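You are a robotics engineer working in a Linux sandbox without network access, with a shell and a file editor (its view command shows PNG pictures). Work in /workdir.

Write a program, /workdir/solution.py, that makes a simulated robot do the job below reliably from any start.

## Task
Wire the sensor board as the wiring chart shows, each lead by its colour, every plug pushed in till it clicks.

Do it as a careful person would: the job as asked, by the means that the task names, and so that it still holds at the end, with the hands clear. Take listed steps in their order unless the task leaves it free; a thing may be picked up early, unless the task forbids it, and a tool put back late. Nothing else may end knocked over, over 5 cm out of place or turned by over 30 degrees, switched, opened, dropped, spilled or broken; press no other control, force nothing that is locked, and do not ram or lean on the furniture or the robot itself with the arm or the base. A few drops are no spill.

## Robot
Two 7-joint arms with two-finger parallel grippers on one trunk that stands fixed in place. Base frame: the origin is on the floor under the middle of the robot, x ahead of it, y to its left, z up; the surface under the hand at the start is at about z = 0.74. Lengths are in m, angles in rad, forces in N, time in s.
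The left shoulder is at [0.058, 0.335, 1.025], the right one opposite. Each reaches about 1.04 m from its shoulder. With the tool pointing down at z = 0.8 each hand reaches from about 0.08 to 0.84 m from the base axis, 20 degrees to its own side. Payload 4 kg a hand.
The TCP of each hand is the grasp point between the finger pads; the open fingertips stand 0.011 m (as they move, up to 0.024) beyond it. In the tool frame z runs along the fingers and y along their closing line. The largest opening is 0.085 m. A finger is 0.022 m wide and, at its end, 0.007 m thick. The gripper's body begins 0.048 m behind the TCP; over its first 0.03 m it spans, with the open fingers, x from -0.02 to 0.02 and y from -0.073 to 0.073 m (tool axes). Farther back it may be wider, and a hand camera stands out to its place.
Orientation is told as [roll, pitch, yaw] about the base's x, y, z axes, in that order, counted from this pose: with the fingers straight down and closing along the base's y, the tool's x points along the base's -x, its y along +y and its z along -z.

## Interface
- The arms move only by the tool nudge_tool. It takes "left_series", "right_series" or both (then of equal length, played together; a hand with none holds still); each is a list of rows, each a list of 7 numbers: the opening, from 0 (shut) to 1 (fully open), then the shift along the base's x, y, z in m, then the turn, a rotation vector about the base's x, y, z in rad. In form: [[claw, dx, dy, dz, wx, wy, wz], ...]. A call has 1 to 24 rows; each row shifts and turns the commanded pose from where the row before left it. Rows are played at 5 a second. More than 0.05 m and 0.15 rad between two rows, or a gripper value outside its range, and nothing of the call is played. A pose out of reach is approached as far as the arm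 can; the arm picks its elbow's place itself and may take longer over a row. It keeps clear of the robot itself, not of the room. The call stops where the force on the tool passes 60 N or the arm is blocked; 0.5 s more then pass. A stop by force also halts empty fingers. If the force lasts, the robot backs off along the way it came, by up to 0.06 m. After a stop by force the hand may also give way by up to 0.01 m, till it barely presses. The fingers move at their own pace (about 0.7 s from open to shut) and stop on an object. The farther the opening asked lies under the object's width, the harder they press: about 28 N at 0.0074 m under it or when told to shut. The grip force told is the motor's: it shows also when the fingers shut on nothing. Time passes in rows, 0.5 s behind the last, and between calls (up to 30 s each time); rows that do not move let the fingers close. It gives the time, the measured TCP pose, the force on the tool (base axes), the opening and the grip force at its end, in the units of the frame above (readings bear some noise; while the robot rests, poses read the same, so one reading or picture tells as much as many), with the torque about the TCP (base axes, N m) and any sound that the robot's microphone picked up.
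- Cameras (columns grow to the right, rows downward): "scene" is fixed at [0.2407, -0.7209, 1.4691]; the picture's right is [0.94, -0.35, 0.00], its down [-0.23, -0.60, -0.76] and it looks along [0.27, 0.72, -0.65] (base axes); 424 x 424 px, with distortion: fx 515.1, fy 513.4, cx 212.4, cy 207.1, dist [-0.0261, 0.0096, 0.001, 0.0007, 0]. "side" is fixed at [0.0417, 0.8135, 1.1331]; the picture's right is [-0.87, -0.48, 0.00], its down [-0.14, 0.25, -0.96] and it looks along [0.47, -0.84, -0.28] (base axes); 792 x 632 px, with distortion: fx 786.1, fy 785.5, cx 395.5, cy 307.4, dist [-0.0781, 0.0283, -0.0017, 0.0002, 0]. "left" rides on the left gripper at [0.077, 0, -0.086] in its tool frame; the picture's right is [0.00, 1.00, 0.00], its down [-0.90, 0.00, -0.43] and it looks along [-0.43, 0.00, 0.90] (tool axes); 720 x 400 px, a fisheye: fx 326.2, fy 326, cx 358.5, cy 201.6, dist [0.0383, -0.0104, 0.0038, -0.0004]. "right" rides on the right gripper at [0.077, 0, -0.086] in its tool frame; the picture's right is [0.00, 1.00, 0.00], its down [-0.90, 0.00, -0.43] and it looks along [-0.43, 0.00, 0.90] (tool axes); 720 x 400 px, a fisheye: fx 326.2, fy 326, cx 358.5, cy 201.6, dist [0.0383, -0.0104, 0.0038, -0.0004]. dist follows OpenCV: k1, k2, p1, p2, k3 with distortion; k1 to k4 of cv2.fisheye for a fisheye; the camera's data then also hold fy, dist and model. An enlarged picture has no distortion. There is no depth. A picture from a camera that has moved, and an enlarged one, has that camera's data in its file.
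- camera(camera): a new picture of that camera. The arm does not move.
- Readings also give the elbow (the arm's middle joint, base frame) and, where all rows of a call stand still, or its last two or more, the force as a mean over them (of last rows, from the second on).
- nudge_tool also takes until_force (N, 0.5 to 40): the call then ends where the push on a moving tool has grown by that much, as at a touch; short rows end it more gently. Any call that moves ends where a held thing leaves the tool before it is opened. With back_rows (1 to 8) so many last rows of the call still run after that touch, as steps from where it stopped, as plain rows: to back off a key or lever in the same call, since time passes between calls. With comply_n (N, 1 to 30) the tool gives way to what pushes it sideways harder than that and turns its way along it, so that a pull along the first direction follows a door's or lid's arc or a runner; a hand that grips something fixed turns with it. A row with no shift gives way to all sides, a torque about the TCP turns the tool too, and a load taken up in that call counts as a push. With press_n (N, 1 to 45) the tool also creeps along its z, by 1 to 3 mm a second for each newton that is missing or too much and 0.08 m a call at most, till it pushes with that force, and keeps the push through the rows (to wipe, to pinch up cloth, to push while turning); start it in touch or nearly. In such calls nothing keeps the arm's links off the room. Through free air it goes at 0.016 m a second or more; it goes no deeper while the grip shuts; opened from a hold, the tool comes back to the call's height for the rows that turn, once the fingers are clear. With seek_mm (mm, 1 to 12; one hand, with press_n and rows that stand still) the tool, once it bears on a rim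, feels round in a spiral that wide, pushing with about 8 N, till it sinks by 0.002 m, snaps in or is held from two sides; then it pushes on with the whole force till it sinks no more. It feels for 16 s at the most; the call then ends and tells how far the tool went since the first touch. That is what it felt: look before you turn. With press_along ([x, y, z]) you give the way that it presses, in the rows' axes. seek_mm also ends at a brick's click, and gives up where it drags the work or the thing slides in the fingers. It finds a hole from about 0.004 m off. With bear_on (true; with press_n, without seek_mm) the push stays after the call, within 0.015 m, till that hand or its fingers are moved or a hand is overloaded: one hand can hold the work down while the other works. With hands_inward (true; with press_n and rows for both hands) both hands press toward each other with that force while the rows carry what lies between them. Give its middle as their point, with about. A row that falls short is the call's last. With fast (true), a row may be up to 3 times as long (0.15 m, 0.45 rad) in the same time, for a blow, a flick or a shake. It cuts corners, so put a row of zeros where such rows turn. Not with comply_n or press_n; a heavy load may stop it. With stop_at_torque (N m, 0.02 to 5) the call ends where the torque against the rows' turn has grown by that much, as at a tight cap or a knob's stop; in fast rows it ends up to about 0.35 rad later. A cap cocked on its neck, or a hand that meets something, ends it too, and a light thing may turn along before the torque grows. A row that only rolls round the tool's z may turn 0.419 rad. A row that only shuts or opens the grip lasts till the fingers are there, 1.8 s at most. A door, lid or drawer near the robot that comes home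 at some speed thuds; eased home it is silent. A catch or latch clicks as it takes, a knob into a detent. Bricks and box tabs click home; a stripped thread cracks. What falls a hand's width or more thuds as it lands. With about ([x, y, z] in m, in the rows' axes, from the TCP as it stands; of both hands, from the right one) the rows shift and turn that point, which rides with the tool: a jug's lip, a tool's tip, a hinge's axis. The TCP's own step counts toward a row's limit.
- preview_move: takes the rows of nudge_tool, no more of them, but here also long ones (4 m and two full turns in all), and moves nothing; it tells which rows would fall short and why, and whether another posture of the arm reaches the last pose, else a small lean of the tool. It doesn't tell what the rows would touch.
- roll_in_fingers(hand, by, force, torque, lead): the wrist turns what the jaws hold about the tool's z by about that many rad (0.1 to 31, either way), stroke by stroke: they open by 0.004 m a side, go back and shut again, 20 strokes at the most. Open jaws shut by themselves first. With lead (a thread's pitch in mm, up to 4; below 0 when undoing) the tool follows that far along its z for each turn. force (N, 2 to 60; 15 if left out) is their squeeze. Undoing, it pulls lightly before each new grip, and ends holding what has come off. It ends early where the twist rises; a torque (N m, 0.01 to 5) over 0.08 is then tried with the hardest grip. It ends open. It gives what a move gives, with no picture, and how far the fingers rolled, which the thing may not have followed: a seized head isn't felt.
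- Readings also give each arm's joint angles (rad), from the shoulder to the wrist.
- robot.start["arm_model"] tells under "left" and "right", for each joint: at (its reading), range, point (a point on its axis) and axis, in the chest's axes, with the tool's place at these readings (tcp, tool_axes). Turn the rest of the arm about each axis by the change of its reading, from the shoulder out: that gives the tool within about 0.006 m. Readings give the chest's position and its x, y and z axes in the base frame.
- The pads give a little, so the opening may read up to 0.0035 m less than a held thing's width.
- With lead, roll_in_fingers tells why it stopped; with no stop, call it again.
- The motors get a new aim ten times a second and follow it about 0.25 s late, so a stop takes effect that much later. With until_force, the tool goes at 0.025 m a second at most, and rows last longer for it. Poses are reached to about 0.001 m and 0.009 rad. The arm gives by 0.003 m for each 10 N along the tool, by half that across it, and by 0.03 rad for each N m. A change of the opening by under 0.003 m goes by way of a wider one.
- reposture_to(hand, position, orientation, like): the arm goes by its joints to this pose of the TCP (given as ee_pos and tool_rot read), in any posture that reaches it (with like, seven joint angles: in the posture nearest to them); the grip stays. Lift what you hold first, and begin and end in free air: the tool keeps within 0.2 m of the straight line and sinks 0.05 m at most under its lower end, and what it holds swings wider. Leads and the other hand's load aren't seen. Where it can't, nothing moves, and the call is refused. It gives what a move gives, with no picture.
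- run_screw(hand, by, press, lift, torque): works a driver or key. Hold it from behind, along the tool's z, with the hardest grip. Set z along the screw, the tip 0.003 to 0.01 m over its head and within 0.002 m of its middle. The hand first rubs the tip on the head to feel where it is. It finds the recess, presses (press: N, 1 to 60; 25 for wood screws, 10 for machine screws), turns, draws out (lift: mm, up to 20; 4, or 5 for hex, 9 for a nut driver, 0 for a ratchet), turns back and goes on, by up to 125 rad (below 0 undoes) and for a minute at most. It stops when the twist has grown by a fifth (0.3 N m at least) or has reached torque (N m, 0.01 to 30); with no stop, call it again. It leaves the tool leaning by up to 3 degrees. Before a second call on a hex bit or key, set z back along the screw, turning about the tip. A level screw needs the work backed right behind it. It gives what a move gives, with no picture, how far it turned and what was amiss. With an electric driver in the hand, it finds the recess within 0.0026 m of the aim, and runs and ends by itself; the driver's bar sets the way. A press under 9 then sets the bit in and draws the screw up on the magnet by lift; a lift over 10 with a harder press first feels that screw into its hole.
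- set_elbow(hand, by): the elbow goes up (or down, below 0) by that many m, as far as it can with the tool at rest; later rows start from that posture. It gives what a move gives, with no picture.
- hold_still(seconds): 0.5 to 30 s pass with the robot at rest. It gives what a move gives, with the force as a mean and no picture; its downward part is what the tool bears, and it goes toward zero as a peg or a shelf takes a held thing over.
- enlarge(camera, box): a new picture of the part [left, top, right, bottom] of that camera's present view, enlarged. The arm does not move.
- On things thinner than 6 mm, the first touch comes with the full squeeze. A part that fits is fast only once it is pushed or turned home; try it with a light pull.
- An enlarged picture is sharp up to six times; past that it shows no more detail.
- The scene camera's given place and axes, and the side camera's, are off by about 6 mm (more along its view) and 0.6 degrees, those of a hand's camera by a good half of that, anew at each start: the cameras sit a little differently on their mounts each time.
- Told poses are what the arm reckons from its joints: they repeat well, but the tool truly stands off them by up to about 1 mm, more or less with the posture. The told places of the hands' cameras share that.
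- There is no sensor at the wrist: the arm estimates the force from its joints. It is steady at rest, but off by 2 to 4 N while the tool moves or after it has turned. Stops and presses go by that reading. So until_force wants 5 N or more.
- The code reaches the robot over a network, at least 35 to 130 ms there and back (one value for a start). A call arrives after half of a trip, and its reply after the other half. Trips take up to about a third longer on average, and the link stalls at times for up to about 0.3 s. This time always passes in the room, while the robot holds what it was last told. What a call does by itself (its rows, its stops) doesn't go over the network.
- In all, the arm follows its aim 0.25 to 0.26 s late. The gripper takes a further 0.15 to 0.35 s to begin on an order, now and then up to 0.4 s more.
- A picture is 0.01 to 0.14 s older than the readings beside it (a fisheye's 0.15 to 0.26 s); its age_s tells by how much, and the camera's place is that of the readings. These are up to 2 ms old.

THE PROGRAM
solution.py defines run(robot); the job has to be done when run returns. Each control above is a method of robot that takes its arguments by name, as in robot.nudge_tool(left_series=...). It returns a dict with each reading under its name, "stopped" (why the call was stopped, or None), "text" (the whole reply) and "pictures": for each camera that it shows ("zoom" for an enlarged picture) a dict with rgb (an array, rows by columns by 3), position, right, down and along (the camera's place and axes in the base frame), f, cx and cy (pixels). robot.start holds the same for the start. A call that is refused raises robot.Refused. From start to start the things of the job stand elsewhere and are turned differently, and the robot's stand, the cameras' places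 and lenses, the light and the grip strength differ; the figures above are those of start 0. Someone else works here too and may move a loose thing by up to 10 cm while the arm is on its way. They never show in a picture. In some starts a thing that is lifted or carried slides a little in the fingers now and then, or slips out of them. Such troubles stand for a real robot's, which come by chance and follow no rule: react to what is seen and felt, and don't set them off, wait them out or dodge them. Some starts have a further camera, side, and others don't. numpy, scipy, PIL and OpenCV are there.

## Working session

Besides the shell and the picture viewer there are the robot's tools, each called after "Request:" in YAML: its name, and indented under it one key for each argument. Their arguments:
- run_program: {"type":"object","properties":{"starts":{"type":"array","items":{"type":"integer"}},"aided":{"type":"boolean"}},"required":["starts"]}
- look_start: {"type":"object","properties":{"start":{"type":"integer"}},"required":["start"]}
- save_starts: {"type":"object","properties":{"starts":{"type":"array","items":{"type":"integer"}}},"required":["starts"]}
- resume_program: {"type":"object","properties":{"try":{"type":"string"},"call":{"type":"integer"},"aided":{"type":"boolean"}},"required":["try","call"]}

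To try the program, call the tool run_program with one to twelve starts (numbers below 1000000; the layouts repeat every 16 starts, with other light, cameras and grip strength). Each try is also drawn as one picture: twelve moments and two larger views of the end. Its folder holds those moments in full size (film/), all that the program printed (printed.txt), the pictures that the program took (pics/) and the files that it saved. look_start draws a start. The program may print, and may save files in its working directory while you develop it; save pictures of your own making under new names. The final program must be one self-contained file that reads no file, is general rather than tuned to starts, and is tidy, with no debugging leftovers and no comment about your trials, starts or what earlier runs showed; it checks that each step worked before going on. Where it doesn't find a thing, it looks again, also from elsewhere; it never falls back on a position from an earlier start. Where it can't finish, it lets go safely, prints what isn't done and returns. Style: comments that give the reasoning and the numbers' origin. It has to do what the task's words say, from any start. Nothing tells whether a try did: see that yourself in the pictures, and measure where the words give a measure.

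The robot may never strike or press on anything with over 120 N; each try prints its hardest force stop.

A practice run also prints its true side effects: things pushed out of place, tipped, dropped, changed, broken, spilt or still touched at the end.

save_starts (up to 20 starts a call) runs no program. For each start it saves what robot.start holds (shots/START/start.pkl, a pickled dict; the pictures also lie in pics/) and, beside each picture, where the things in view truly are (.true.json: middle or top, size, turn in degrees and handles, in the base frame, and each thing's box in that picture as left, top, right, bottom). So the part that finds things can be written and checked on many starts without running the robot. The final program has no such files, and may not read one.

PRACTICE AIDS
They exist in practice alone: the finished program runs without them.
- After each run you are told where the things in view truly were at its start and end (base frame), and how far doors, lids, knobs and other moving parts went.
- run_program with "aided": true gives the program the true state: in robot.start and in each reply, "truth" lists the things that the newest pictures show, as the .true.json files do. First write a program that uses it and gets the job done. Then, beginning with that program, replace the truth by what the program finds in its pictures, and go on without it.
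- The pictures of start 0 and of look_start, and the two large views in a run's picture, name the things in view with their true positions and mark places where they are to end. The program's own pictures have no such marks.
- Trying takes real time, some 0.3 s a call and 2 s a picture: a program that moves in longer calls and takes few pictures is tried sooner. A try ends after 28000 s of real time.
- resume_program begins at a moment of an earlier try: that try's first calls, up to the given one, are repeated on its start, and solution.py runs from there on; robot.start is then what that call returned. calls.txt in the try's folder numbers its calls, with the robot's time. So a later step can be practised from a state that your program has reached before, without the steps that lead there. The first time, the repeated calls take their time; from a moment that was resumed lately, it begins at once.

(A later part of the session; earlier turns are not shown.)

```bash
cd /workdir; cat src/b_view.py src/c_board.py src/d_plug.py
```

```text
# ---------------------------------------------------------------- pictures

class View:
    """A hand camera's picture, white-balanced so that the table reads about 1."""

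    def __init__(self, picture, grey, shift=(0.0, 0.0, 0.0)):
        self.picture = picture
        self.origin = np.asarray(picture["position"], float) + shift
        self.axes = np.array([picture[k] for k in ("right", "down", "along")], float)
        self.focal = np.array([picture["f"], picture.get("fy", picture["f"])])
        self.centre = np.array([picture["cx"], picture["cy"]])
        self.fisheye = picture.get("model") == "fisheye"
        rgb = cv2.GaussianBlur(picture["rgb"].astype(np.float32), (0, 0), 0.6)
        rgb /= np.asarray(grey, np.float32)
        self.light = rgb.mean(2)
        self.value = rgb.max(2)
        self.hue = cv2.cvtColor(rgb, cv2.COLOR_RGB2HSV)[..., 0]
        # The added 0.1 keeps the grain of dark pixels from passing for colour.
        self.saturation = (self.value - rgb.min(2)) / (self.value + 0.1)
        self.masks = {}

    def _stretch(self, angle):
        return 1 + sum(k * angle ** (2 * i + 2) for i, k in enumerate(self.picture["dist"]))

    def project(self, points):
        c = (np.asarray(points) - self.origin) @ self.axes.T
        if self.fisheye:
            r = np.maximum(np.hypot(c[..., 0], c[..., 1]), 1e-9)
            angle = np.arctan2(r, c[..., 2])
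            scale = angle * self._stretch(np.minimum(angle, 1.5)) / r
        else:
            scale = 1 / np.maximum(c[..., 2], 1e-4)
        return c[..., :2] * scale[..., None] * self.focal + self.centre

    def rays(self, pixels):
        q = (np.asarray(pixels, float) - self.centre) / self.focal
        depth = np.ones(q.shape[:-1])
        if self.fisheye:
            r = np.maximum(np.linalg.norm(q, axis=-1), 1e-9)
            angle = r
            for _ in range(6):
                angle = r / self._stretch(angle)
            q, depth = q * (np.sin(angle) / r)[..., None], np.cos(angle)
        return unit(np.concatenate([q, depth[..., None]], -1)) @ self.axes

    def on_plane(self, pixels, point, normal):
        rays = self.rays(pixels)
        return self.origin + rays * ((point - self.origin) @ normal / (rays @ normal))[..., None]

    def shows(self, points):
        pixels = self.project(points)
        return np.all((pixels >= 0) & (pixels <= np.array(self.light.shape[::-1]) - 1), -1)

    def sample(self, image, points, outside=0.0):
        return sample_pixels(image, self.project(points), outside)

    def tint(self, colour):
        """Saturation where the hue is this colour's."""
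        return self.saturation * np.clip((colour.spread - hues_apart(self.hue, colour.hue)) / 4 + 0.5, 0, 1)

    def mask(self, colour):
        """0 to 1: greys stay under a saturation of 0.15, the leads reach 0.45 or more."""
        if colour not in self.masks:
            self.masks[colour] = np.clip((self.tint(colour) - 0.15) / 0.2, 0, 1)
        return self.masks[colour]


def hues_apart(one, other):
    return np.abs((one - other + 180) % 360 - 180)


def sample_pixels(image, pixels, outside=0.0):
    return ndimage.map_coordinates(image, [pixels[..., 1], pixels[..., 0]], order=1, cval=outside)


def sheet(corner, across, down, width, height, step):
    """Points of a flat sheet, as rows by columns by 3, for a rectified picture."""
    columns = np.arange(0, width, step)[None, :, None] * across
    rows = np.arange(0, height, step)[:, None, None] * down
    return corner + columns + rows


def square(middle, half):
    """A level sheet round a point, at 1 mm a pixel."""
    return sheet(middle - [half, half, 0], [1, 0, 0], [0, 1, 0], 2 * half, 2 * half, 0.001)


def table_grey(picture):
    """The table fills the upper middle of the picture when the hand points down."""
    rgb = picture["rgb"]
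    height, width = rgb.shape[:2]
    pixels = rgb[height // 20:height // 2, width // 6:-width // 6].reshape(-1, 3).astype(float)
    plain = (pixels.min(1) > 0.7 * pixels.max(1)) & (pixels.max(1) > 50)
    return np.median(pixels[plain] if plain.any() else pixels, 0)


def pad_edges(opening):
    """Edges of the open pads in the tool frame: points, their direction and the
    way to the brighter side. A pad is 22 by 37.5 mm and ends 11 mm beyond the
    TCP; its light back plate lies 1.5 to 6.9 mm behind the gripping face."""
    y = opening / 2
    edges = (((0.011, y + 0.0015, -0.0243), (0.011, y + 0.0015, 0.007), (0, 1, 0), 12),
             ((0.011, y + 0.0069, -0.0243), (0.011, y + 0.0069, -0.004), (0, -1, 0), 10),
             ((0.011, y + 0.0025, -0.0263), (0.011, y + 0.0059, -0.0263), (0, 0, 1), 5),
             ((-0.0105, y, -0.02), (-0.0105, y, 0.006), (-1, 0, 0), 10),
             ((-0.007, y, 0.011), (0.007, y, 0.011), (0, 0, 1), 8))
    one = np.array([(p, unit(np.subtract(b, a)), bright)
                    for a, b, bright, count in edges for p in np.linspace(a, b, count)])
    return np.concatenate([one, one * [1, -1, 1]]).transpose(1, 0, 2)


def camera_offset(view, tcp, rot, opening):
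    """How far the camera truly sits from its told place (tool frame), and the
    fit's quality, 0 to 1. The told place is off by several mm, which is more
    than a socket forgives; the pads in the picture show by how much."""
    points, along, bright = pad_edges(opening)
    base, ahead, aside = (view.project(tcp + p @ rot.T)
                          for p in (points, points + 1e-4 * along, points + 1e-4 * bright))
    normal = unit((ahead - base)[:, ::-1] * [-1, 1])
    normal *= np.sign(np.sum(normal * (aside - base), 1))[:, None]
    sharp = np.log(view.light + 0.06)

    def contrast(offset_mm, image):
        pixels = view.project(tcp + (points - offset_mm[..., None, :] / 1000) @ rot.T)
        step = sample_pixels(image, pixels + normal) - sample_pixels(image, pixels - normal)
        return np.tanh(step / 0.4).mean(-1)

    # The search spans four times the stated error; blurring widens its basin.
    coarse = grid(np.arange(-10, 11.0), np.arange(-10, 11.0), np.arange(-16, 17.0))
    blurred = cv2.GaussianBlur(sharp, (0, 0), 1.7)
    best = coarse[np.argmax(contrast(coarse, blurred))]
    simplex = best + np.vstack([np.zeros(3), 0.6 * np.eye(3)])
    fit = minimize(lambda mm: -contrast(mm, sharp), best, method="Nelder-Mead",
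                   options={"initial_simplex": simplex, "xatol": 0.02, "fatol": 1e-4})
    return fit.x / 1000, -fit.fun


# ---------------------------------------------------------------- the board

class Board:
    """The plane of the sockets: its middle on the block, and the way in."""

    def __init__(self, middle, yaw):
        self.middle = np.array([middle[0], middle[1], SOCKET_Z])
        self.yaw = yaw
        self.inward, self.left, _ = frame(heading(yaw))

    def point(self, front, left, z):
        return self.middle - front * self.inward + left * self.left + (z - SOCKET_Z) * UP

    def front(self, points):
        return (self.middle - points) @ self.inward

    def leftward(self, points):
        return (points - self.middle) @ self.left

    @classmethod
    def through(cls, sockets, middle):
        slope, at = np.polyfit(sockets[:, 1], sockets[:, 0], 1)
        return cls([at + slope * middle[1], middle[1]], float(np.arctan(-slope)))


def find_block(view):
    """Rough middle of the junction block, the one large yellow thing (210 mm
    long), or None. Rectified at 70 mm over the table, the mean of its height."""
    step = 0.003
    points = sheet(np.array([0.3, -0.6, TABLE_Z + 0.07]), [1, 0, 0], [0, 1, 0], 0.7, 1.2, step)
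    yellow = (view.sample(view.mask(BLOCK_YELLOW), points) > 0.5).astype(np.uint8)
    yellow = cv2.morphologyEx(cv2.morphologyEx(yellow, cv2.MORPH_CLOSE, disc(3)), cv2.MORPH_OPEN, disc(9))
    patches = blobs(yellow, 0.004 / step ** 2)
    if not patches:
        return None
    column, row = patches[0].mean(0).round().astype(int)
    return points[row, column]


def roundness(image, step):
    """For each pixel, the share of the variation within 10.5 mm that depends on
    the radius alone. A socket is a hole in a printed ring, so it scores near 1
    on a face of any colour, also black on black."""
    reach = int(0.0105 / step)
    radius = np.hypot(*np.mgrid[-reach:reach + 1, -reach:reach + 1])
    width = max(1.0, 0.0008 / step)
    inside = (radius <= reach).astype(np.float32)
    total, count = cv2.filter2D(image, -1, inside), inside.sum()
    spread = cv2.filter2D(image * image, -1, inside) - total ** 2 / count
    explained = -total ** 2 / count
    for low in np.arange(0, reach, width):
        ring = inside * ((radius >= low) & (radius < low + width))
        explained += cv2.filter2D(image, -1, ring) ** 2 / ring.sum()
    # The floor, a contrast of 6 %, keeps grain on a plain face from scoring.
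    return explained / (spread + count * 0.06 ** 2)


def find_sockets(view, board, around, half_width, half_height):
    """Sockets in a window of the board's plane, as (point, score), best first."""
    step, rim = 0.0005, 0.011
    corner = around + (half_width + rim) * board.left + (half_height + rim) * UP
    points = sheet(corner, -board.left, -UP, 2 * (half_width + rim), 2 * (half_height + rim), step)
    face = np.log(view.sample(view.value, points, 1.0) + 0.1).astype(np.float32)
    score = roundness(face, step)
    # The hole is darker than what lies round it.
    score[cv2.blur(face, (9, 9)) > cv2.blur(face, (37, 37))] = 0
    peaks = (score == ndimage.maximum_filter(score, 31)) & (score > 0.76)
    edge = int(rim / step)
    found = []
    for row, column in np.argwhere(peaks[edge:-edge, edge:-edge]) + edge:
        lines = (score[row, column - 1:column + 2], score[row - 1:row + 2, column])
        right, down = ((a - c) / (2 * (a - 2 * b + c) - 1e-9) for a, b, c in lines)
        found.append((points[row, column] - step * (right * board.left + down * UP), score[row, column]))
    return sorted(found, key=lambda f: -f[1])


def sockets_in_view(view, board, left, half_width, half_height):
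    """Sockets seen from above; their known height gives their depth."""
    found = find_sockets(view, board, board.point(0, left, SOCKET_Z), half_width, half_height)
    return [view.on_plane(view.project(point), SOCKET_Z * UP, UP) for point, _ in found]


def pick_ports(points):
    """Six of the points that stand in a row at the ports' pitch, left to right."""
    points = np.array(points).reshape(-1, 3)
    for first in points:
        for last in points[points[:, 1] < first[1]]:
            if abs(np.linalg.norm(last - first) / (PORT_COUNT - 1) - PORT_PITCH) < 0.0015:
                apart = np.linalg.norm(np.linspace(first, last, PORT_COUNT)[:, None] - points, axis=2)
                if apart.min(1).max() < 0.003:
                    return points[apart.argmin(1)]
    return None


# ---------------------------------------------------------------- reading

def runs_of(flags):
    edges = np.flatnonzero(np.diff(np.r_[0, flags.astype(int), 0]))
    return list(zip(edges[::2], edges[1::2]))


def ink_of(view, points):
    """Black print on white paper in a rectified patch, 0 to 1. A lead that
    hangs before the print is coloured, and so is left out."""
    value = view.sample(view.value, points, 1.0)
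    ink = np.clip((0.85 - value / np.percentile(value, 85)) / 0.35, 0, 1)
    ink *= view.sample(view.saturation, points) < 0.3
    # What is dark at the patch's ends lies beyond the paper's edge.
    _, labels = cv2.connectedComponents((ink > 0.25).astype(np.uint8))
    return ink * ~np.isin(labels, np.r_[0, labels[:, 0], labels[:, -1]])


def word_picture(ink):
    """The lines of print set in a row, in a fixed size, ready for correlation.
    Chart and labels use one typeface, so names are compared without spelling them."""
    lines = [ink[a:b] for a, b in runs_of((ink > 0.4).sum(1) >= 0.03 * ink.shape[1])]
    tallest = max((len(line) for line in lines), default=0)
    parts = []
    for line in (line for line in lines if len(line) > max(0.6 * tallest, 5)):
        columns = np.flatnonzero((line > 0.4).sum(0) >= 2)
        if len(columns) > 5:
            line = line[:, columns[0]:columns[-1] + 1].astype(np.float32)
            # A space between words is about 0.45 of the letters' height.
            parts += [cv2.resize(line, (max(1, round(line.shape[1] * 20 / len(line))), 20)), np.zeros((20, 9))]
    if not parts:
        return None
    word = cv2.resize(np.hstack(parts[:-1]), (160, 20), interpolation=cv2.INTER_AREA)
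    word = cv2.GaussianBlur(word, (0, 0), 2.0, sigmaY=1.2)
    return unit((word - word.mean()).ravel())


def read_label(view, board, socket):
    """A device's label is 66 mm wide and spans 13 to 38 mm over its socket."""
    corner = socket + 0.032 * board.left + 0.0372 * UP
    return word_picture(ink_of(view, sheet(corner, -board.left, -UP, 0.064, 0.023, 0.00025)))


def chart_marks(saturation, step):
    """In a roughly upright picture of the chart: the middles of its six discs,
    top first, and its coloured bars as (left end, right end); or None."""
    discs, bars = [], []
    for patch in blobs(saturation > 0.28, 0.0002 / step ** 2):
        middle, sides, _ = cv2.minAreaRect(patch.astype(np.float32))
        short, long = np.sort(sides) * step
        # Discs measure about 30 mm and bars 200 by 7 mm, give or take a third.
        if 0.018 < short and long < min(1.4 * short, 0.05):
            discs.append(np.array(middle))
        elif 0.12 < long < 0.3 and short < 0.016 and len(patch) * step ** 2 > 0.6 * short * long:
            along = np.linalg.svd(patch - middle, full_matrices=False)[2][0]
            bars.append(middle + np.outer([-1, 1], along * np.sign(along[0])) * long / step / 2)
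    # The discs stand in one column; anything else that is round stands off it.
    discs = [d for d in discs if sum(abs(d[0] - e[0]) < 0.04 / step for e in discs) >= PORT_COUNT]
    return (np.array(sorted(discs, key=lambda d: d[1])), bars) if len(discs) == PORT_COUNT else None


def read_chart(view, board):
    """The chart's rows as (port index, hue, name picture), or None. A row is a
    yellow disc with the port's number, counted from the top, a bar in the
    lead's colour and the device's name; a port that stays free has no bar."""
    # The chart leans back by about 30 degrees behind the block. This plane is
    # only a guess that sets the print upright; the bars give the exact frame.
    step = 0.0007
    down = -(np.cos(0.52) * UP + np.sin(0.52) * board.inward)
    corner = board.point(-CHART_BEHIND, 0.5, CHART_Z) - 0.26 * down
    marks = chart_marks(view.sample(view.saturation, sheet(corner, -board.left, down, 1.0, 0.52, step)), step)
    if marks is None:
        return None
    discs, ends = marks[0], {}
    for bar in marks[1]:
        apart = np.linalg.norm(discs - bar[0], axis=1)
        if apart.min() < 0.8 * np.linalg.norm(discs[1] - discs[0]):
            ends[int(apart.argmin())] = bar
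    if len(ends) < 2:
        return None
    frame_of_chart = cv2.findHomography(np.array([[(0, i), (1, i)] for i in ends], float).reshape(-1, 2),
                                        np.array(list(ends.values())).reshape(-1, 2))[0]

    def cell(across, rows):
        """Points at these places: across in bar lengths, down in rows."""
        pixels = cv2.perspectiveTransform(np.dstack(np.meshgrid(across, rows)), frame_of_chart)
        return corner + step * (pixels[..., :1] * -board.left + pixels[..., 1:] * down)

    rows = []
    for port in range(PORT_COUNT):
        bar = cell(np.linspace(0.1, 0.9, 80), [float(port)])
        if port in ends:
            turn = view.sample(np.exp(1j * np.radians(view.hue)), bar).mean()
            # The name fills the last column, which is nearly as wide as a bar is long.
            print_area = cell(np.linspace(1.02, 1.85, 360), port + np.linspace(-0.55, 0.2, 70))
            name = word_picture(ink_of(view, print_area)) if view.shows(print_area).all() else None
            rows.append((port, np.degrees(np.angle(turn)) % 360, name))
        elif np.mean(view.sample(view.saturation, bar) > 0.28) > 0.1:
            return None
    return None if any(name is None for _, _, name in rows) else rows


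def match_names(names, labels):
    """For each name the index of its label, or None if any pair is in doubt."""
    if len(labels) < len(names):
        return None
    likeness = np.array(names) @ np.array(labels).T
    rows, columns = linear_sum_assignment(-likeness)
    # Equal words correlate by 0.7 or more, different ones by under 0.3. One
    # label may be partly covered, if it is the only one that is left over.
    doubtful = np.sum(likeness[rows, columns] < 0.55)
    return list(columns) if doubtful <= (len(labels) == len(names)) else None

# ---------------------------------------------------------------- plugs

def plug_template():
    """Patches of a lying plug as (distance from the tip, sideways) and their
    weights: body, boot, then collar and flanks, which lack the colour."""
    patches = ((np.linspace(0.026, 0.041, 6), (-0.005, -0.002, 0.002, 0.005), 0.6),
               (np.linspace(0.046, 0.062, 6), (-0.001, 0.001), 0.25),
               (np.linspace(0.012, 0.018, 3), (-0.004, 0, 0.004), -0.3),
               (np.linspace(0.026, 0.041, 4), (-0.0115, 0.0115), -0.25),
               (np.linspace(0.051, 0.058, 3), (-0.0075, 0.0075), -0.15))
    points = [grid(along, across) for along, across, _ in patches]
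    return np.vstack(points), np.concatenate([np.full(len(p), w / len(p)) for p, (_, _, w) in zip(points, patches)])


def find_plugs(view, colour, area, z=LYING_Z):
    """Loose plugs of one colour on the rectified area (1 mm a pixel), best first.
    The body is three times as thick as the cable; the dark nose gives the sense."""
    area = area + (z - area[0, 0, 2]) * UP
    mask, tint = view.mask(colour), view.tint(colour)
    thick = cv2.filter2D(view.sample(mask, area), -1, disc(13) / disc(13).sum())
    peaks = np.argwhere((thick == ndimage.maximum_filter(thick, 13)) & (thick > 0.55))
    peaks = sorted(peaks, key=lambda p: -thick[tuple(p)])
    template, weights = plug_template()
    nose = grid(np.linspace(0.002, 0.008, 4), (-0.002, 0, 0.002))
    dark = np.clip((0.7 - view.value) / 0.25, 0, 1) * (1 - mask)
    poses = grid(np.radians(np.arange(0, 360, 6)), np.arange(0.024, 0.043, 0.002), np.arange(-0.003, 0.0031, 0.0015))
    axis = np.c_[np.cos(poses[:, 0]), np.sin(poses[:, 0]), np.zeros(len(poses))]
    left = np.cross(UP, axis)
    found, tried = [], []
    for peak in peaks:
        middle = area[tuple(peak)]
        if len(tried) == 12 or any(np.linalg.norm(middle - t) < 0.008 for t in tried):
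            continue
        tried.append(middle)
        tips = middle + poses[:, 1:2] * axis + poses[:, 2:] * left

        def seen(image, patch):
            return view.sample(image, tips[:, None] - patch[:, :1] * axis[:, None] + patch[:, 1:] * left[:, None])

        score = seen(mask, template) @ weights + 0.3 * seen(dark, nose).mean(1)
        best = score.argmax()
        # Blur lets a cable that ends behind something pass for a plug. Measured at
        # half its colour's strength it is under 11 mm wide, a plug 14 mm or more.
        body = view.sample(tint, sheet(tips[best] - 0.026 * axis[best] + 0.012 * left[best], -left[best], -axis[best], 0.024, 0.016, 0.001))
        thin = excess(13 - np.median(np.sum(body > body.max() / 2, 1)))
        found.append(Plug(tips[best], axis[best], score[best] / 1.15 - 0.06 * thin))
    plugs = []
    for plug in sorted(found, key=lambda p: -p.score):
        if plug.score > 0.58 and all(np.linalg.norm(body_of(plug) - body_of(p)) > 0.012 for p in plugs):
            plugs.append(plug)
    return plugs


def body_of(plug):
    return plug.tip - BODY_AT * plug.axis


def outline(view, tip, axis):
    """The coloured part's outline as this camera sees it: points in the plug's
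    frame, and their outward normals in the picture."""
    turn = np.linspace(0, 2 * np.pi, 48, endpoint=False)
    stations = PLUG_PROFILE + ((PLUG_LENGTH, CABLE_RADIUS + 0.0003), (0.07, CABLE_RADIUS + 0.0003))
    rings = [np.c_[np.full(48, -s), r * np.cos(turn), r * np.sin(turn)] for s, r in stations]
    pieces = []
    for ring_pair in list(zip(rings[:3], rings[1:4])) + [rings[4:]]:
        local = np.vstack(ring_pair)
        pixels = view.project(tip + local @ frame(axis)).astype(np.float32)
        hull = cv2.convexHull(pixels, returnPoints=False).ravel()
        pieces.append((local[hull], pixels[hull]))
    points, normals = [], []
    for index, (local, pixels) in enumerate(pieces[:3]):
        others = [p for i, (_, p) in enumerate(pieces) if i != index]
        for a in range(len(local)):
            edge = pixels[a] - pixels[a - 1]
            normal = np.array([edge[1], -edge[0]]) / max(np.linalg.norm(edge), 1e-6)
            normal *= np.sign(normal @ (pixels[a] - pixels.mean(0)))
            count = max(1, round(np.linalg.norm(local[a] - local[a - 1]) / 0.001))
            for share in (np.arange(count) + 0.5) / count:
                beyond = tuple(map(float, pixels[a - 1] + share * edge + 0.3 * normal))
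                if all(cv2.pointPolygonTest(other, beyond, False) < 0 for other in others):
                    points.append(local[a - 1] + share * (local[a] - local[a - 1]))
                    normals.append(normal)
    return np.array(points), np.array(normals)


def fit_plug(view, colour, guess, slack, start=None, search=0.004, half_width=1.0):
    """The pose whose outline meets the colour's edges in an enlarged picture
    taken from behind. slack is the guess's doubt: along, sideways, up, yaw and
    pitch; the search begins that many (start) off it. Edges more than half_width
    beside the axis are left out. The score is the share of the outline that
    found its edge."""
    tint = cv2.GaussianBlur(view.tint(colour), (0, 0), 1.0)
    axes, middle = frame(guess.axis), body_of(guess)
    per_metre = view.focal[0] / np.linalg.norm(middle - view.origin)
    # A sixth unknown is how far the colour bleeds over its edge: 0.06 mm or so.
    slack = np.r_[slack, 0.00007]

    def pose(x):
        axis = heading(x[3], x[4]) @ axes
        return middle + x[:3] @ axes + BODY_AT * axis, axis

    def seen(x, local):
        tip, axis = pose(x)
        return view.project(tip + local @ frame(axis))

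    x, score = np.zeros(6) if start is None else np.r_[start, 0.0], 0.0
    for reach in (search, 0.6 * search, 0.0015, 0.001, 0.0007):
        local, normals = outline(view, *pose(x))
        keep = np.abs(local[:, 1]) < half_width
        local, normals = local[keep], normals[keep]
        pixels = seen(x, local)
        steps = np.linspace(-1, 1, 41) * reach * per_metre
        line = pixels[:, None] + steps[:, None] * normals[:, None]
        gap = max(1.5, 0.2 * reach * per_metre) * normals[:, None]
        drop = sample_pixels(tint, line - gap) - sample_pixels(tint, line + gap)
        # Near the strongest drop the response is flat, so take its middle.
        near = np.abs(steps - steps[drop.argmax(1)][:, None]) <= np.linalg.norm(gap[0])
        weight = np.clip(drop - 0.6 * drop.max(1, keepdims=True), 1e-9, None) * near
        edge = (weight @ steps) / weight.sum(1)
        sure = np.clip(drop.max(1) / 0.2 - 0.25, 0, 1)

        def misses(x):
            return (np.sum((seen(x, local) - pixels) * normals, 1) - edge) / per_metre + 0.00006 + x[5]

        # Neighbouring points err together, so each counts as if 0.5 mm in doubt.
        x = x + slack * least_squares(lambda d: np.r_[sure * misses(x + slack * d) / 0.0005, x / slack + d],
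                                      np.zeros(6), loss="soft_l1", f_scale=0.6, max_nfev=20).x
        score = np.mean((sure > 0.5) & (np.abs(misses(x)) < 0.0005))
    return Plug(*pose(x), score)


def fit_lying_plug(view, colour, guess):
    """The plug that lies within 35 mm of the guess, or None."""
    near = [p for p in find_plugs(view, colour, square(body_of(guess), 0.04)) if p.axis @ guess.axis > 0.8]
    if not near:
        return None
    rough = min(near, key=lambda p: np.linalg.norm(body_of(p) - body_of(guess)))
    plug = fit_plug(view, colour, rough, (0.005, 0.004, 0.002, 0.2, 0.06))
    if plug.score < 0.55:
        return None
    # Height and pitch are in doubt by 0.8 mm and 0.025 rad; a plug within three
    # times that of lying flat does lie flat.
    if abs(body_of(plug)[2] - LYING_Z) < 0.0025 and abs(plug.axis[2]) < 0.075:
        axis = heading(yaw_of(plug.axis))
        body = view.on_plane(view.project(body_of(plug)), LYING_Z * UP, UP)
        return Plug(body + BODY_AT * axis, axis, plug.score)
    return plug


def fit_held_plug(view, colour, guess):
    """As fit_plug, for a plug between the pads. They fix it sideways, but it may
    have slid along itself or tipped, so the best overlap is searched first. The
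    pads mirror the colour, so the edges next to them are left out."""
    inside = grid(np.linspace(0.024, 0.042, 7), (-0.005, 0, 0.005), (0.005,))
    inside = np.vstack([inside, grid(np.linspace(0.047, 0.054, 4), (-0.002, 0.002), (0.0,))])
    outside = np.vstack([grid((0.013, 0.016, 0.019), (-0.003, 0, 0.003), (0.007,)),
                         grid((0.053, 0.056, 0.059), (-0.0056, 0.0056), (0.0,))])
    mask, axes = view.mask(colour), frame(guess.axis)

    def overlap(slide, pitch):
        axis = heading(0.0, pitch) @ axes
        tip = body_of(guess) + slide * guess.axis + BODY_AT * axis
        filled, spilled = (view.sample(mask, tip + (p * [-1, 1, 1]) @ frame(axis)).mean() for p in (inside, outside))
        return filled - 0.7 * spilled - 0.1 * abs(pitch) - 2 * abs(slide)

    slide, pitch = max(grid(np.arange(-0.02, 0.0201, 0.001), np.arange(-0.6, 0.61, 0.1)), key=lambda x: overlap(*x))
    return fit_plug(view, colour, guess, (0.003, 0.0005, 0.001, 0.02, 0.06), [slide, 0, 0, 0, pitch], 0.0025, 0.0058)
```

```bash
cd /workdir; cat src/e_table.py src/f_arms.py
```

```text
# ---------------------------------------------------------------- the table

# Gaps between fingertips and table: just clear of it, and just clear of a cable on it.
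LOW_GAP, HIGH_GAP = 0.0012, 2 * CABLE_RADIUS + 0.0005


def cable_points(view, colour, area):
    """Points some 4 mm apart on the middle line of one lead in the rectified
    area (1 mm a pixel), and the line's direction at each."""
    sigma = 2.5
    mask = view.sample(view.mask(colour), area)
    rr, rc, cc = (sigma ** 2 * ndimage.gaussian_filter(mask, sigma, order=o) for o in ((2, 0), (1, 1), (0, 2)))
    # The curvature across a well seen cable is 0.48; a quarter of that will do.
    ridge = (np.hypot(2 * rc, cc - rr) - rr - cc) / 2
    angle = np.arctan2(*(cv2.GaussianBlur(part, (0, 0), 3.0) for part in (2 * rc, cc - rr))) / 2
    rows, columns = np.nonzero(ridge > 0.12)
    pixels, angle = np.c_[columns, rows], angle[rows, columns]
    across = np.c_[-np.sin(angle), np.cos(angle)]
    crest = np.flatnonzero(np.all([ridge[rows, columns] >= sample_pixels(ridge, pixels + s * across) for s in (-1, 1)], 0))
    kept = crest[np.unique(pixels[crest] // 4, axis=0, return_index=True)[1]]
    sides = unit([area[0, 1] - area[0, 0], area[1, 0] - area[0, 0]])
    return area[rows[kept], columns[kept]], np.c_[np.cos(angle[kept]), np.sin(angle[kept])] @ sides


def follow(points, axes, start):
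    """Along the cable from the point nearest the start: the points reached, the
    way there and the direction onward. Only a straight line bridges a gap, such
    as that under another lead, so it does not jump to the strand alongside."""
    apart = points[None] - points[:, None]
    length = np.linalg.norm(apart, axis=2)
    in_line = np.abs(np.einsum("ijk,ik->ij", apart, axes)) / np.maximum(length, 1e-9)
    joined = np.minimum(in_line, in_line.T) > np.interp(length, (0.008, 0.01, 0.04, 0.07), (0.5, 0.9, 0.9, 1.0))
    first = np.linalg.norm(points - start, axis=1).argmin()
    way, before = dijkstra(length * joined, indices=first, return_predecessors=True)
    reached = before >= 0
    onward = np.sign(np.sum((points - points[before * reached]) * axes, 1))[:, None] * axes
    return points[reached], way[reached] + np.linalg.norm(points[first] - start), onward[reached]


def spine(plug):
    return plug.tip - np.arange(0.002, PLUG_LENGTH, 0.004)[:, None] * plug.axis


def handle_on(plug, at):
    return Handle(plug.tip - at * plug.axis, plug.axis, PLUG_RADIUS, at, LOW_GAP)


def opening_for(handle):
    """3.5 mm a side for a plug, which is measured to 1 mm; 5 mm for a wavy cable."""
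    return 0.022 if handle.radius == PLUG_RADIUS else 0.0145


def spare_for(handle):
    """A plug can still be gripped if a finger comes to stand on a cable beside it."""
    return excess(HIGH_GAP - handle.gap - 0.0015) if handle.radius == PLUG_RADIUS else 0.0


def cable_handles_near(view, lead, handle):
    """Handles on the cable within 25 mm of this one and much in line with it, the nearest first."""
    near = [handle._replace(point=point, axis=axis * np.sign(axis @ handle.axis), slack=handle.slack - (point - handle.point) @ handle.axis)
            for point, axis in zip(*cable_points(view, lead.colour, square(handle.point, 0.04)))
            if abs(axis @ handle.axis) > 0.85 and np.linalg.norm(point - handle.point) < 0.025]
    near = [each for each in near if each.slack > PLUG_LENGTH + FINGER_HALF_WIDTH]
    return sorted(near, key=lambda each: np.linalg.norm(each.point - handle.point))


def shows_seated(view, board, lead, socket):
    """The socket's ring is hidden, and the lead's colour stands where body and boot
    should be, though other cables may pass before them."""
    points = socket - np.linspace(0.012, 0.036, 13)[:, None] * board.inward
    return not find_sockets(view, board, socket, 0.005, 0.005) and view.sample(view.mask(lead.colour), points).mean() > 0.3


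def on_table(view, points):
    """The table reads about 1 and its shadows 0.6; the floor is far darker."""
    return view.sample(view.light, points) > 0.5


def off_sight_line(view, through, point):
    """How far the camera's line of sight through one point passes from another."""
    return np.linalg.norm(np.cross(point - view.origin, unit(through - view.origin)))


class Table:
    """What a picture from over each half of the table shows of the leads. seated
    gives each lead's sockets that hold a plug; phantoms are (lead, place) where a
    close look has found none."""

    def __init__(self, views, board, seated, phantoms):
        self.views, self.board, self.leads = views, board, list(seated)
        # From the rail's edge to beyond the table's, and 0.2 m past the rail's ends.
        self.area = sheet(board.point(0.42, 0.65, CABLE_Z), -board.left, board.inward, 1.3, 0.405, 0.001)
        self.plugs = {lead: self._loose_plugs(lead, sockets, [place for each, place in phantoms if each is lead])
                      for lead, sockets in seated.items()}

    def _aside(self, view, points):
        return np.abs(self.board.leftward(points) - self.board.leftward(view.origin))

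    def view_of(self, point):
        return min(self.views, key=lambda view: self._aside(view, point))

    def _sightings(self, view, lead, sockets):
        # Beyond 50 degrees to the side a plug is too distorted to tell.
        columns = self._aside(view, self.area[0]) < 1.2 * (view.origin[2] - TABLE_Z)
        for plug in find_plugs(view, lead.colour, self.area[:, columns]):
            seated = any(off_sight_line(view, body_of(plug), socket - 0.025 * self.board.inward) < 0.015 for socket in sockets)
            # One that hangs over the edge has the floor round it.
            if not seated and on_table(view, square(body_of(plug), 0.025)).mean() > 0.4:
                yield plug

    def _loose_plugs(self, lead, sockets, phantoms):
        """Crossings of a cable score up to 0.76, half covered plugs from 0.64. What
        stands in the air shifts between the two views, so agreement counts."""
        missing = len(lead.sockets) - len(sockets)
        sightings = [list(self._sightings(view, lead, sockets)) if missing else [] for view in self.views]
        rated = []
        for view, plugs, others in zip(self.views, sightings, sightings[::-1]):
            for plug in plugs:
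                agreed = any(np.linalg.norm(plug.tip - p.tip) < 0.012 and plug.axis @ p.axis > 0.9 for p in others)
                doubted = any(np.linalg.norm(body_of(plug) - place) < 0.015 for place in phantoms)
                score = plug.score + 0.15 * agreed - 0.2 * doubted
                if score > 0.72:
                    rated.append((score - 0.3 * self._aside(view, plug.tip), plug))
        kept = []
        for _, plug in sorted(rated, key=lambda pair: -pair[0]):
            if all(np.linalg.norm(body_of(plug) - body_of(p)) > 0.012 for p in kept):
                kept.append(plug)
        return kept[:missing]

    def _plug_beside(self, handle):
        axes, outer = frame(heading(yaw_of(handle.axis))), opening_for(handle) / 2 + FINGER_THICKNESS
        for plug in (p for plugs in self.plugs.values() for p in plugs):
            if handle.radius == PLUG_RADIUS and np.linalg.norm(spine(plug) - handle.point, axis=1).min() < 0.01:
                continue
            # Up at another plug's height the finger is some 3 mm thicker.
            along, aside, _ = np.abs((spine(plug)[:-3] - handle.point) @ axes.T).T
            if np.any((along < FINGER_HALF_WIDTH + PLUG_RADIUS) & (aside < outer + 0.003 + PLUG_RADIUS)):
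                return True
        return False

    def access(self, lead, handle, close=None):
        """The handle with the gap that the fingertips must keep, or None if they
        cannot take it; judged by the close view if there is one. They may stop
        over cables that lie beside a plug. But one that passes over it would be
        caught between the pads, and its own plug be pulled out."""
        views = [close] if close else self.views
        distance = min(np.linalg.norm(handle.point - view.origin) for view in views)
        others = [each for each in self.leads if each is not lead]

        def taken(leads, points):
            """Whether more of these points, 1 mm apart, show colour than grain and blur explain."""
            shown = np.zeros(len(points), bool)
            for each in leads:
                shown |= np.all([view.sample(view.mask(each.colour), points, 1.0) > 0.5 for view in views], 0)
            return shown.sum() > 40 * distance

        def patch(along, aside, height):
            local = grid(np.arange(*along, 0.001), np.arange(*aside, 0.001))
            return handle.point + local @ frame(handle.axis)[:2] + height * UP

        def own(along, aside):
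            """The lead's own colour counts only where the handle itself cannot be what is seen."""
            points = patch(along, aside, floor)
            beside = [unit(np.cross(points - view.origin, handle.axis)) @ (handle.point - view.origin) for view in views]
            return taken([lead], points[np.abs(beside).min(0) > max(handle.radius, 0.004) + 0.0015 + 0.005 * distance])

        floor, outer = CABLE_Z - handle.point[2], opening_for(handle) / 2 + FINGER_THICKNESS + 0.001
        pads, across = (-FINGER_HALF_WIDTH - 0.001, FINGER_HALF_WIDTH + 0.001), (-outer, outer)
        if self._plug_beside(handle):
            return None
        if handle.radius < PLUG_RADIUS:
            # Cables hang from the sockets or arch up, and the fingers would press them down.
            hanging = any(taken(others, patch(pads, across, height)) for height in np.arange(0, 0.045, 0.008))
            return None if hanging or own(pads, across) else handle
        # A cable on the plug shows on its top and also round it; what the steel
        # collar mirrors does not. Collar and nose are 22 mm long, and have no colour.
        tip, back = handle.slack, pads[0] - 0.004
        halo = np.vstack([patch((back, tip), (0.0105, 0.013), 0.0), patch((back, tip), (-0.0125, -0.01), 0.0),
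                          patch((tip + 0.002, tip + 0.006), (-0.011, 0.012), 0.0)])
        for each in self.leads:
            top = patch((tip - 0.017 + 0.01 * distance if each is lead else back, tip - 0.003), (-0.003, 0.004), 0.004)
            if taken([each], top) and taken([each], halo):
                return None
        if own((back - 0.01, tip), (-outer, 0)) and own((back - 0.01, tip), (0, outer)):
            return None
        return handle._replace(gap=HIGH_GAP) if own(pads, across) or taken(others, patch(pads, across, floor)) else handle

    def room(self, points):
        """How far these points are from any lead and from the table's edge."""
        area = self.area[::2, ::2]
        free = [on_table(view, area) & (view.sample(view.saturation, area) < 0.25) for view in self.views]
        nearer = self._aside(self.views[0], area) < self._aside(self.views[1], area)
        distance = 0.002 * ndimage.distance_transform_edt(np.where(nearer, *free))
        return sample_pixels(distance, (points - area[0, 0]) @ np.array([-self.board.left, self.board.inward]).T / 0.002)

    def handles(self, lead, plug, anchor):
        """Where to take hold to move this plug, and where its tip is. A plug that
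        is not seen (None) is taken to lie on beyond the cable's far end."""
        middle = body_of(plug) if plug else self._middle(lead)
        view = self.view_of(middle)
        points, axes = cable_points(view, lead.colour, self.area)
        for each in self.plugs[lead]:
            clear = np.linalg.norm(points[:, None] - spine(each), axis=2).min(1) > 0.012
            points, axes = points[clear], axes[clear]
        handles = [handle_on(plug, at) for at in (0.033, 0.025, 0.017, 0.04)] if plug else []
        if len(points) < 5:
            return handles, middle
        if plug:
            points, way, onward = follow(points, axes, plug.tip - (PLUG_LENGTH + 0.005) * plug.axis)
            slack, toward, end = way + PLUG_LENGTH + 0.005, -onward, plug.tip
        else:
            known = [p.tip - PLUG_LENGTH * p.axis for p in self.plugs[lead]]
            start = anchor if anchor is not None else (known + [points[self.board.front(points).argmin()]])[0]
            points, way, toward = follow(points, axes, view.on_plane(view.project(start), CABLE_Z * UP, UP))
            if len(points) == 0:
                return handles, middle
            slack = max(CABLE_LENGTH, way.max()) - way + PLUG_LENGTH
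            end = points[way.argmax()] + slack.min() * toward[way.argmax()]
        # The pads stay behind the boot, and on the table.
        good = (slack > PLUG_LENGTH + FINGER_HALF_WIDTH) & (self.board.front(points) > 0.03)
        good &= np.array([on_table(view, square(point, 0.015)).mean() > 0.7 for point in points], bool)
        # A stretch that is in the air shows elsewhere in the other view.
        for each in self.views:
            good &= each.sample(cv2.dilate(each.mask(lead.colour), disc(5)), points, 1.0) > 0.2
        return handles + [Handle(p, a, CABLE_RADIUS, s, 0.0) for p, a, s in zip(points[good], toward[good], slack[good])], end

    def _middle(self, lead):
        weight = sum(view.sample(view.mask(lead.colour), self.area[::3, ::3]) for view in self.views) + 1e-9
        return np.average(self.area[::3, ::3].reshape(-1, 3), 0, weight.ravel())

# ---------------------------------------------------------------- arms

# With the wrist as it starts, its last joint is at its limit when the hand
# faces the board. The flipped wrist (joints 5 and 7 half a turn on, joint 6
# mirrored, elbow outward) leaves nearly half a turn free each way. The flip is
# made with the hand tilted almost into line with the forearm, where it is short.
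FLIP_PLACE = np.array([0.47, 0.33, 1.05])
FLIP_TILT = 0.8
FLIPPED = [-1.7, 0.42, -2.07, 2.31, -1.83, -0.57, -1.27]
PARK_PLACE = np.array([0.32, 0.56, 1.1])
SHOULDER = np.array([0.058, 0.335, 1.025])
WRIST_BEHIND_TCP = 0.31


def mirrored(point, hand):
    return point * [1, SIDE[hand], 1]


def tool_rot(yaw, tilt=0.0, roll=0.0):
    """The hand faces yaw, with its camera behind; tilt swings the fingers forward."""
    return Rotation.from_euler("ZXY", [yaw, roll, -tilt]).as_matrix() @ TOOL_DOWN


def tool_angles(hand, rot):
    """Yaw, tilt and roll. Yaw is counted so that no turn passes the wrist's
    stop, which lies where the hand faces its own elbow."""
    yaw, roll, pitch = Rotation.from_matrix(rot @ TOOL_DOWN).as_euler("ZXY")
    forearm = -0.7 * SIDE[hand]
    return np.array([forearm + wrap(yaw - forearm), -pitch, roll])


def strain_at(hand, wrist, yaw):
    """0 for an easy pose, 1 to 2 near the arm's limits, more beyond them. From
    shoulder to wrist the two links allow 0.24 to 0.735 m; the hand can face up
    to 2.9 rad away from its arm's bearing."""
    arm = wrist - mirrored(SHOULDER, hand)
    length = np.linalg.norm(arm, axis=-1)
    twist = np.abs(wrap(yaw - np.arctan2(arm[..., 1], arm[..., 0])))
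    return (12 * excess(length - 0.64) + 300 * excess(length - 0.72)
            + 12 * excess(0.33 - length) + 1.5 * excess(twist - 2.3))


def strain(hand, pose):
    tcp, rot = pose
    return strain_at(hand, tcp - WRIST_BEHIND_TCP * rot[:, 2], tool_angles(hand, rot)[0])


def other(hand):
    return HANDS[1 - HANDS.index(hand)]


def raised(pose, by):
    return pose[0] + by * UP, pose[1]


def camera_pose(place, rot):
    return place - rot @ CAMERA_IN_TOOL, rot


class Arms:
    """Moves by poses, (TCP, rotation), and pictures with corrected cameras."""

    def __init__(self, robot):
        self.robot = robot
        self.state = robot.start
        self.opening = {hand: MAX_OPENING for hand in HANDS}
        self.grey, self.offset = {}, {}
        self.sounds = Counter()

    def pose(self, hand):
        rot = Rotation.from_euler("xyz", self.state[hand + "_tool_rot"]).as_matrix() @ TOOL_DOWN
        return np.array(self.state[hand + "_ee_pos"]), rot

    def width(self, hand):
        return self.state[hand + "_opening"]

    def heard(self, *sounds):
        """How often these sounds came since they were last asked for."""
        return sum(self.sounds.pop(sound, 0) for sound in sounds)

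    def _note(self, reply):
        self.sounds.update(re.findall("[a-z]+", str(reply.get("heard", ""))))
        return reply

    def _rows(self, hand, poses, step, turn):
        rows, (tcp, rot) = [], self.pose(hand)
        for goal, goal_rot in poses:
            start, end = tool_angles(hand, rot), tool_angles(hand, goal_rot)
            count = int(max(np.linalg.norm(goal - tcp) / step, np.abs(end - start).sum() / turn)) + 1
            shift = (goal - tcp) / count
            for angles in np.linspace(start, end, count + 1)[1:]:
                after = tool_rot(*angles)
                rows.append([self.opening[hand] / MAX_OPENING, *map(float, shift),
                             *map(float, Rotation.from_matrix(after @ rot.T).as_rotvec())])
                rot = after
            tcp = goal
        return rows

    def play(self, hand, rows, **options):
        self.state = self._note(self.robot.nudge_tool(**{hand + "_series": rows}, **options))

    def move(self, hand, *poses, opening=None, step=0.045, turn=0.145, settle=False):
        """Through the poses in straight lines. A picture is up to 0.26 s older than
        its readings and the arm lags as much, so settle waits two rows more."""
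        if opening is not None:
            self.opening[hand] = opening
        goal, goal_rot = poses[-1]
        # Rows count from the commanded pose, which lies off the true one after a
        # touch; a second go makes up for that.
        for way in (poses, poses[-1:]):
            rows = self._rows(hand, way, step, turn) + [self._still(hand)] * (2 if settle else 0)
            for first in range(0, len(rows), 24):
                self.play(hand, rows[first:first + 24])
                if self.state["stopped"]:
                    raise Setback(f"the {hand} hand was {self.state['stopped']}")
            tcp, rot = self.pose(hand)
            if np.linalg.norm(tcp - goal) < 0.006 and Rotation.from_matrix(rot @ goal_rot.T).magnitude() < 0.06:
                return
        raise Setback(f"the {hand} hand fell short of its goal")

    def _still(self, hand):
        return [self.opening[hand] / MAX_OPENING] + [0.0] * 6

    def feel(self, hand, shift, force, step=0.004):
        """A slow straight move that ends when the push has grown by that force."""
        tcp, rot = self.pose(hand)
        self.play(hand, self._rows(hand, [(tcp + shift, rot)], step, 1.0), until_force=force)
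        return bool(self.state["stopped"])

    def grip(self, hand, opening):
        self.opening[hand] = opening
        self.play(hand, [self._still(hand)] * 2)

    def can_reach(self, hand, *poses):
        try:
            reply = self._note(self.robot.preview_move(**{hand + "_series": self._rows(hand, poses, 1.0, 1.5)}))
        except self.robot.Refused:
            return False
        return "would fall short" not in reply["text"]

    def flip(self, hand):
        """Into the flipped posture, unless shoulder and wrist are still in it."""
        for further in (0.0, 0.1, -0.1):
            joints = self.state[hand + "_joint angles"]
            if joints[1] > 0 > joints[5]:
                return
            self.move(hand, (mirrored(FLIP_PLACE, hand), tool_rot(0.0, FLIP_TILT + further)))
            try:
                self.state = self.robot.reposture_to(hand=hand, position=self.state[hand + "_ee_pos"],
                                                     orientation=self.state[hand + "_tool_rot"], like=FLIPPED)
            except self.robot.Refused as refusal:
                print(f"The {hand} wrist did not flip: {refusal}.")

    def park(self, hand):
        park = mirrored(PARK_PLACE, hand)
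        if np.linalg.norm(self.pose(hand)[0] - park) > 0.02:
            self.move(hand, (park, tool_rot(0.0)), opening=MAX_OPENING)

    def calibrate(self, hand, picture):
        self.grey[hand] = table_grey(picture)
        self.offset[hand], quality = camera_offset(View(picture, self.grey[hand]), *self.pose(hand), self.width(hand))
        # Pads that are found score 0.7 or more, on any background.
        return quality > 0.62

    def view(self, hand, picture):
        return View(picture, self.grey[hand], self.pose(hand)[1] @ self.offset[hand])

    def look(self, hand):
        return self.view(hand, self._note(self.robot.camera(camera=hand))["pictures"][hand])

    def zoom(self, hand, point, size):
        """An enlarged picture, size pixels of the fisheye's wide, round a point."""
        tcp, rot = self.pose(hand)
        first = self.robot.start["pictures"][hand]
        first_rot = Rotation.from_euler("xyz", self.robot.start[hand + "_tool_rot"]).as_matrix() @ TOOL_DOWN
        # Carry the point back to where the camera stood for its first picture.
        local = (point - tcp) @ rot - self.offset[hand]
        pixel = View(first, self.grey[hand]).project(self.robot.start[hand + "_ee_pos"] + first_rot @ local)
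        left, top = np.clip(pixel - size / 2, 0, np.array(first["rgb"].shape[1::-1]) - size).astype(int).tolist()
        reply = self._note(self.robot.enlarge(camera=hand, box=[left, top, left + size, top + size]))
        return self.view(hand, reply["pictures"]["zoom"])
```

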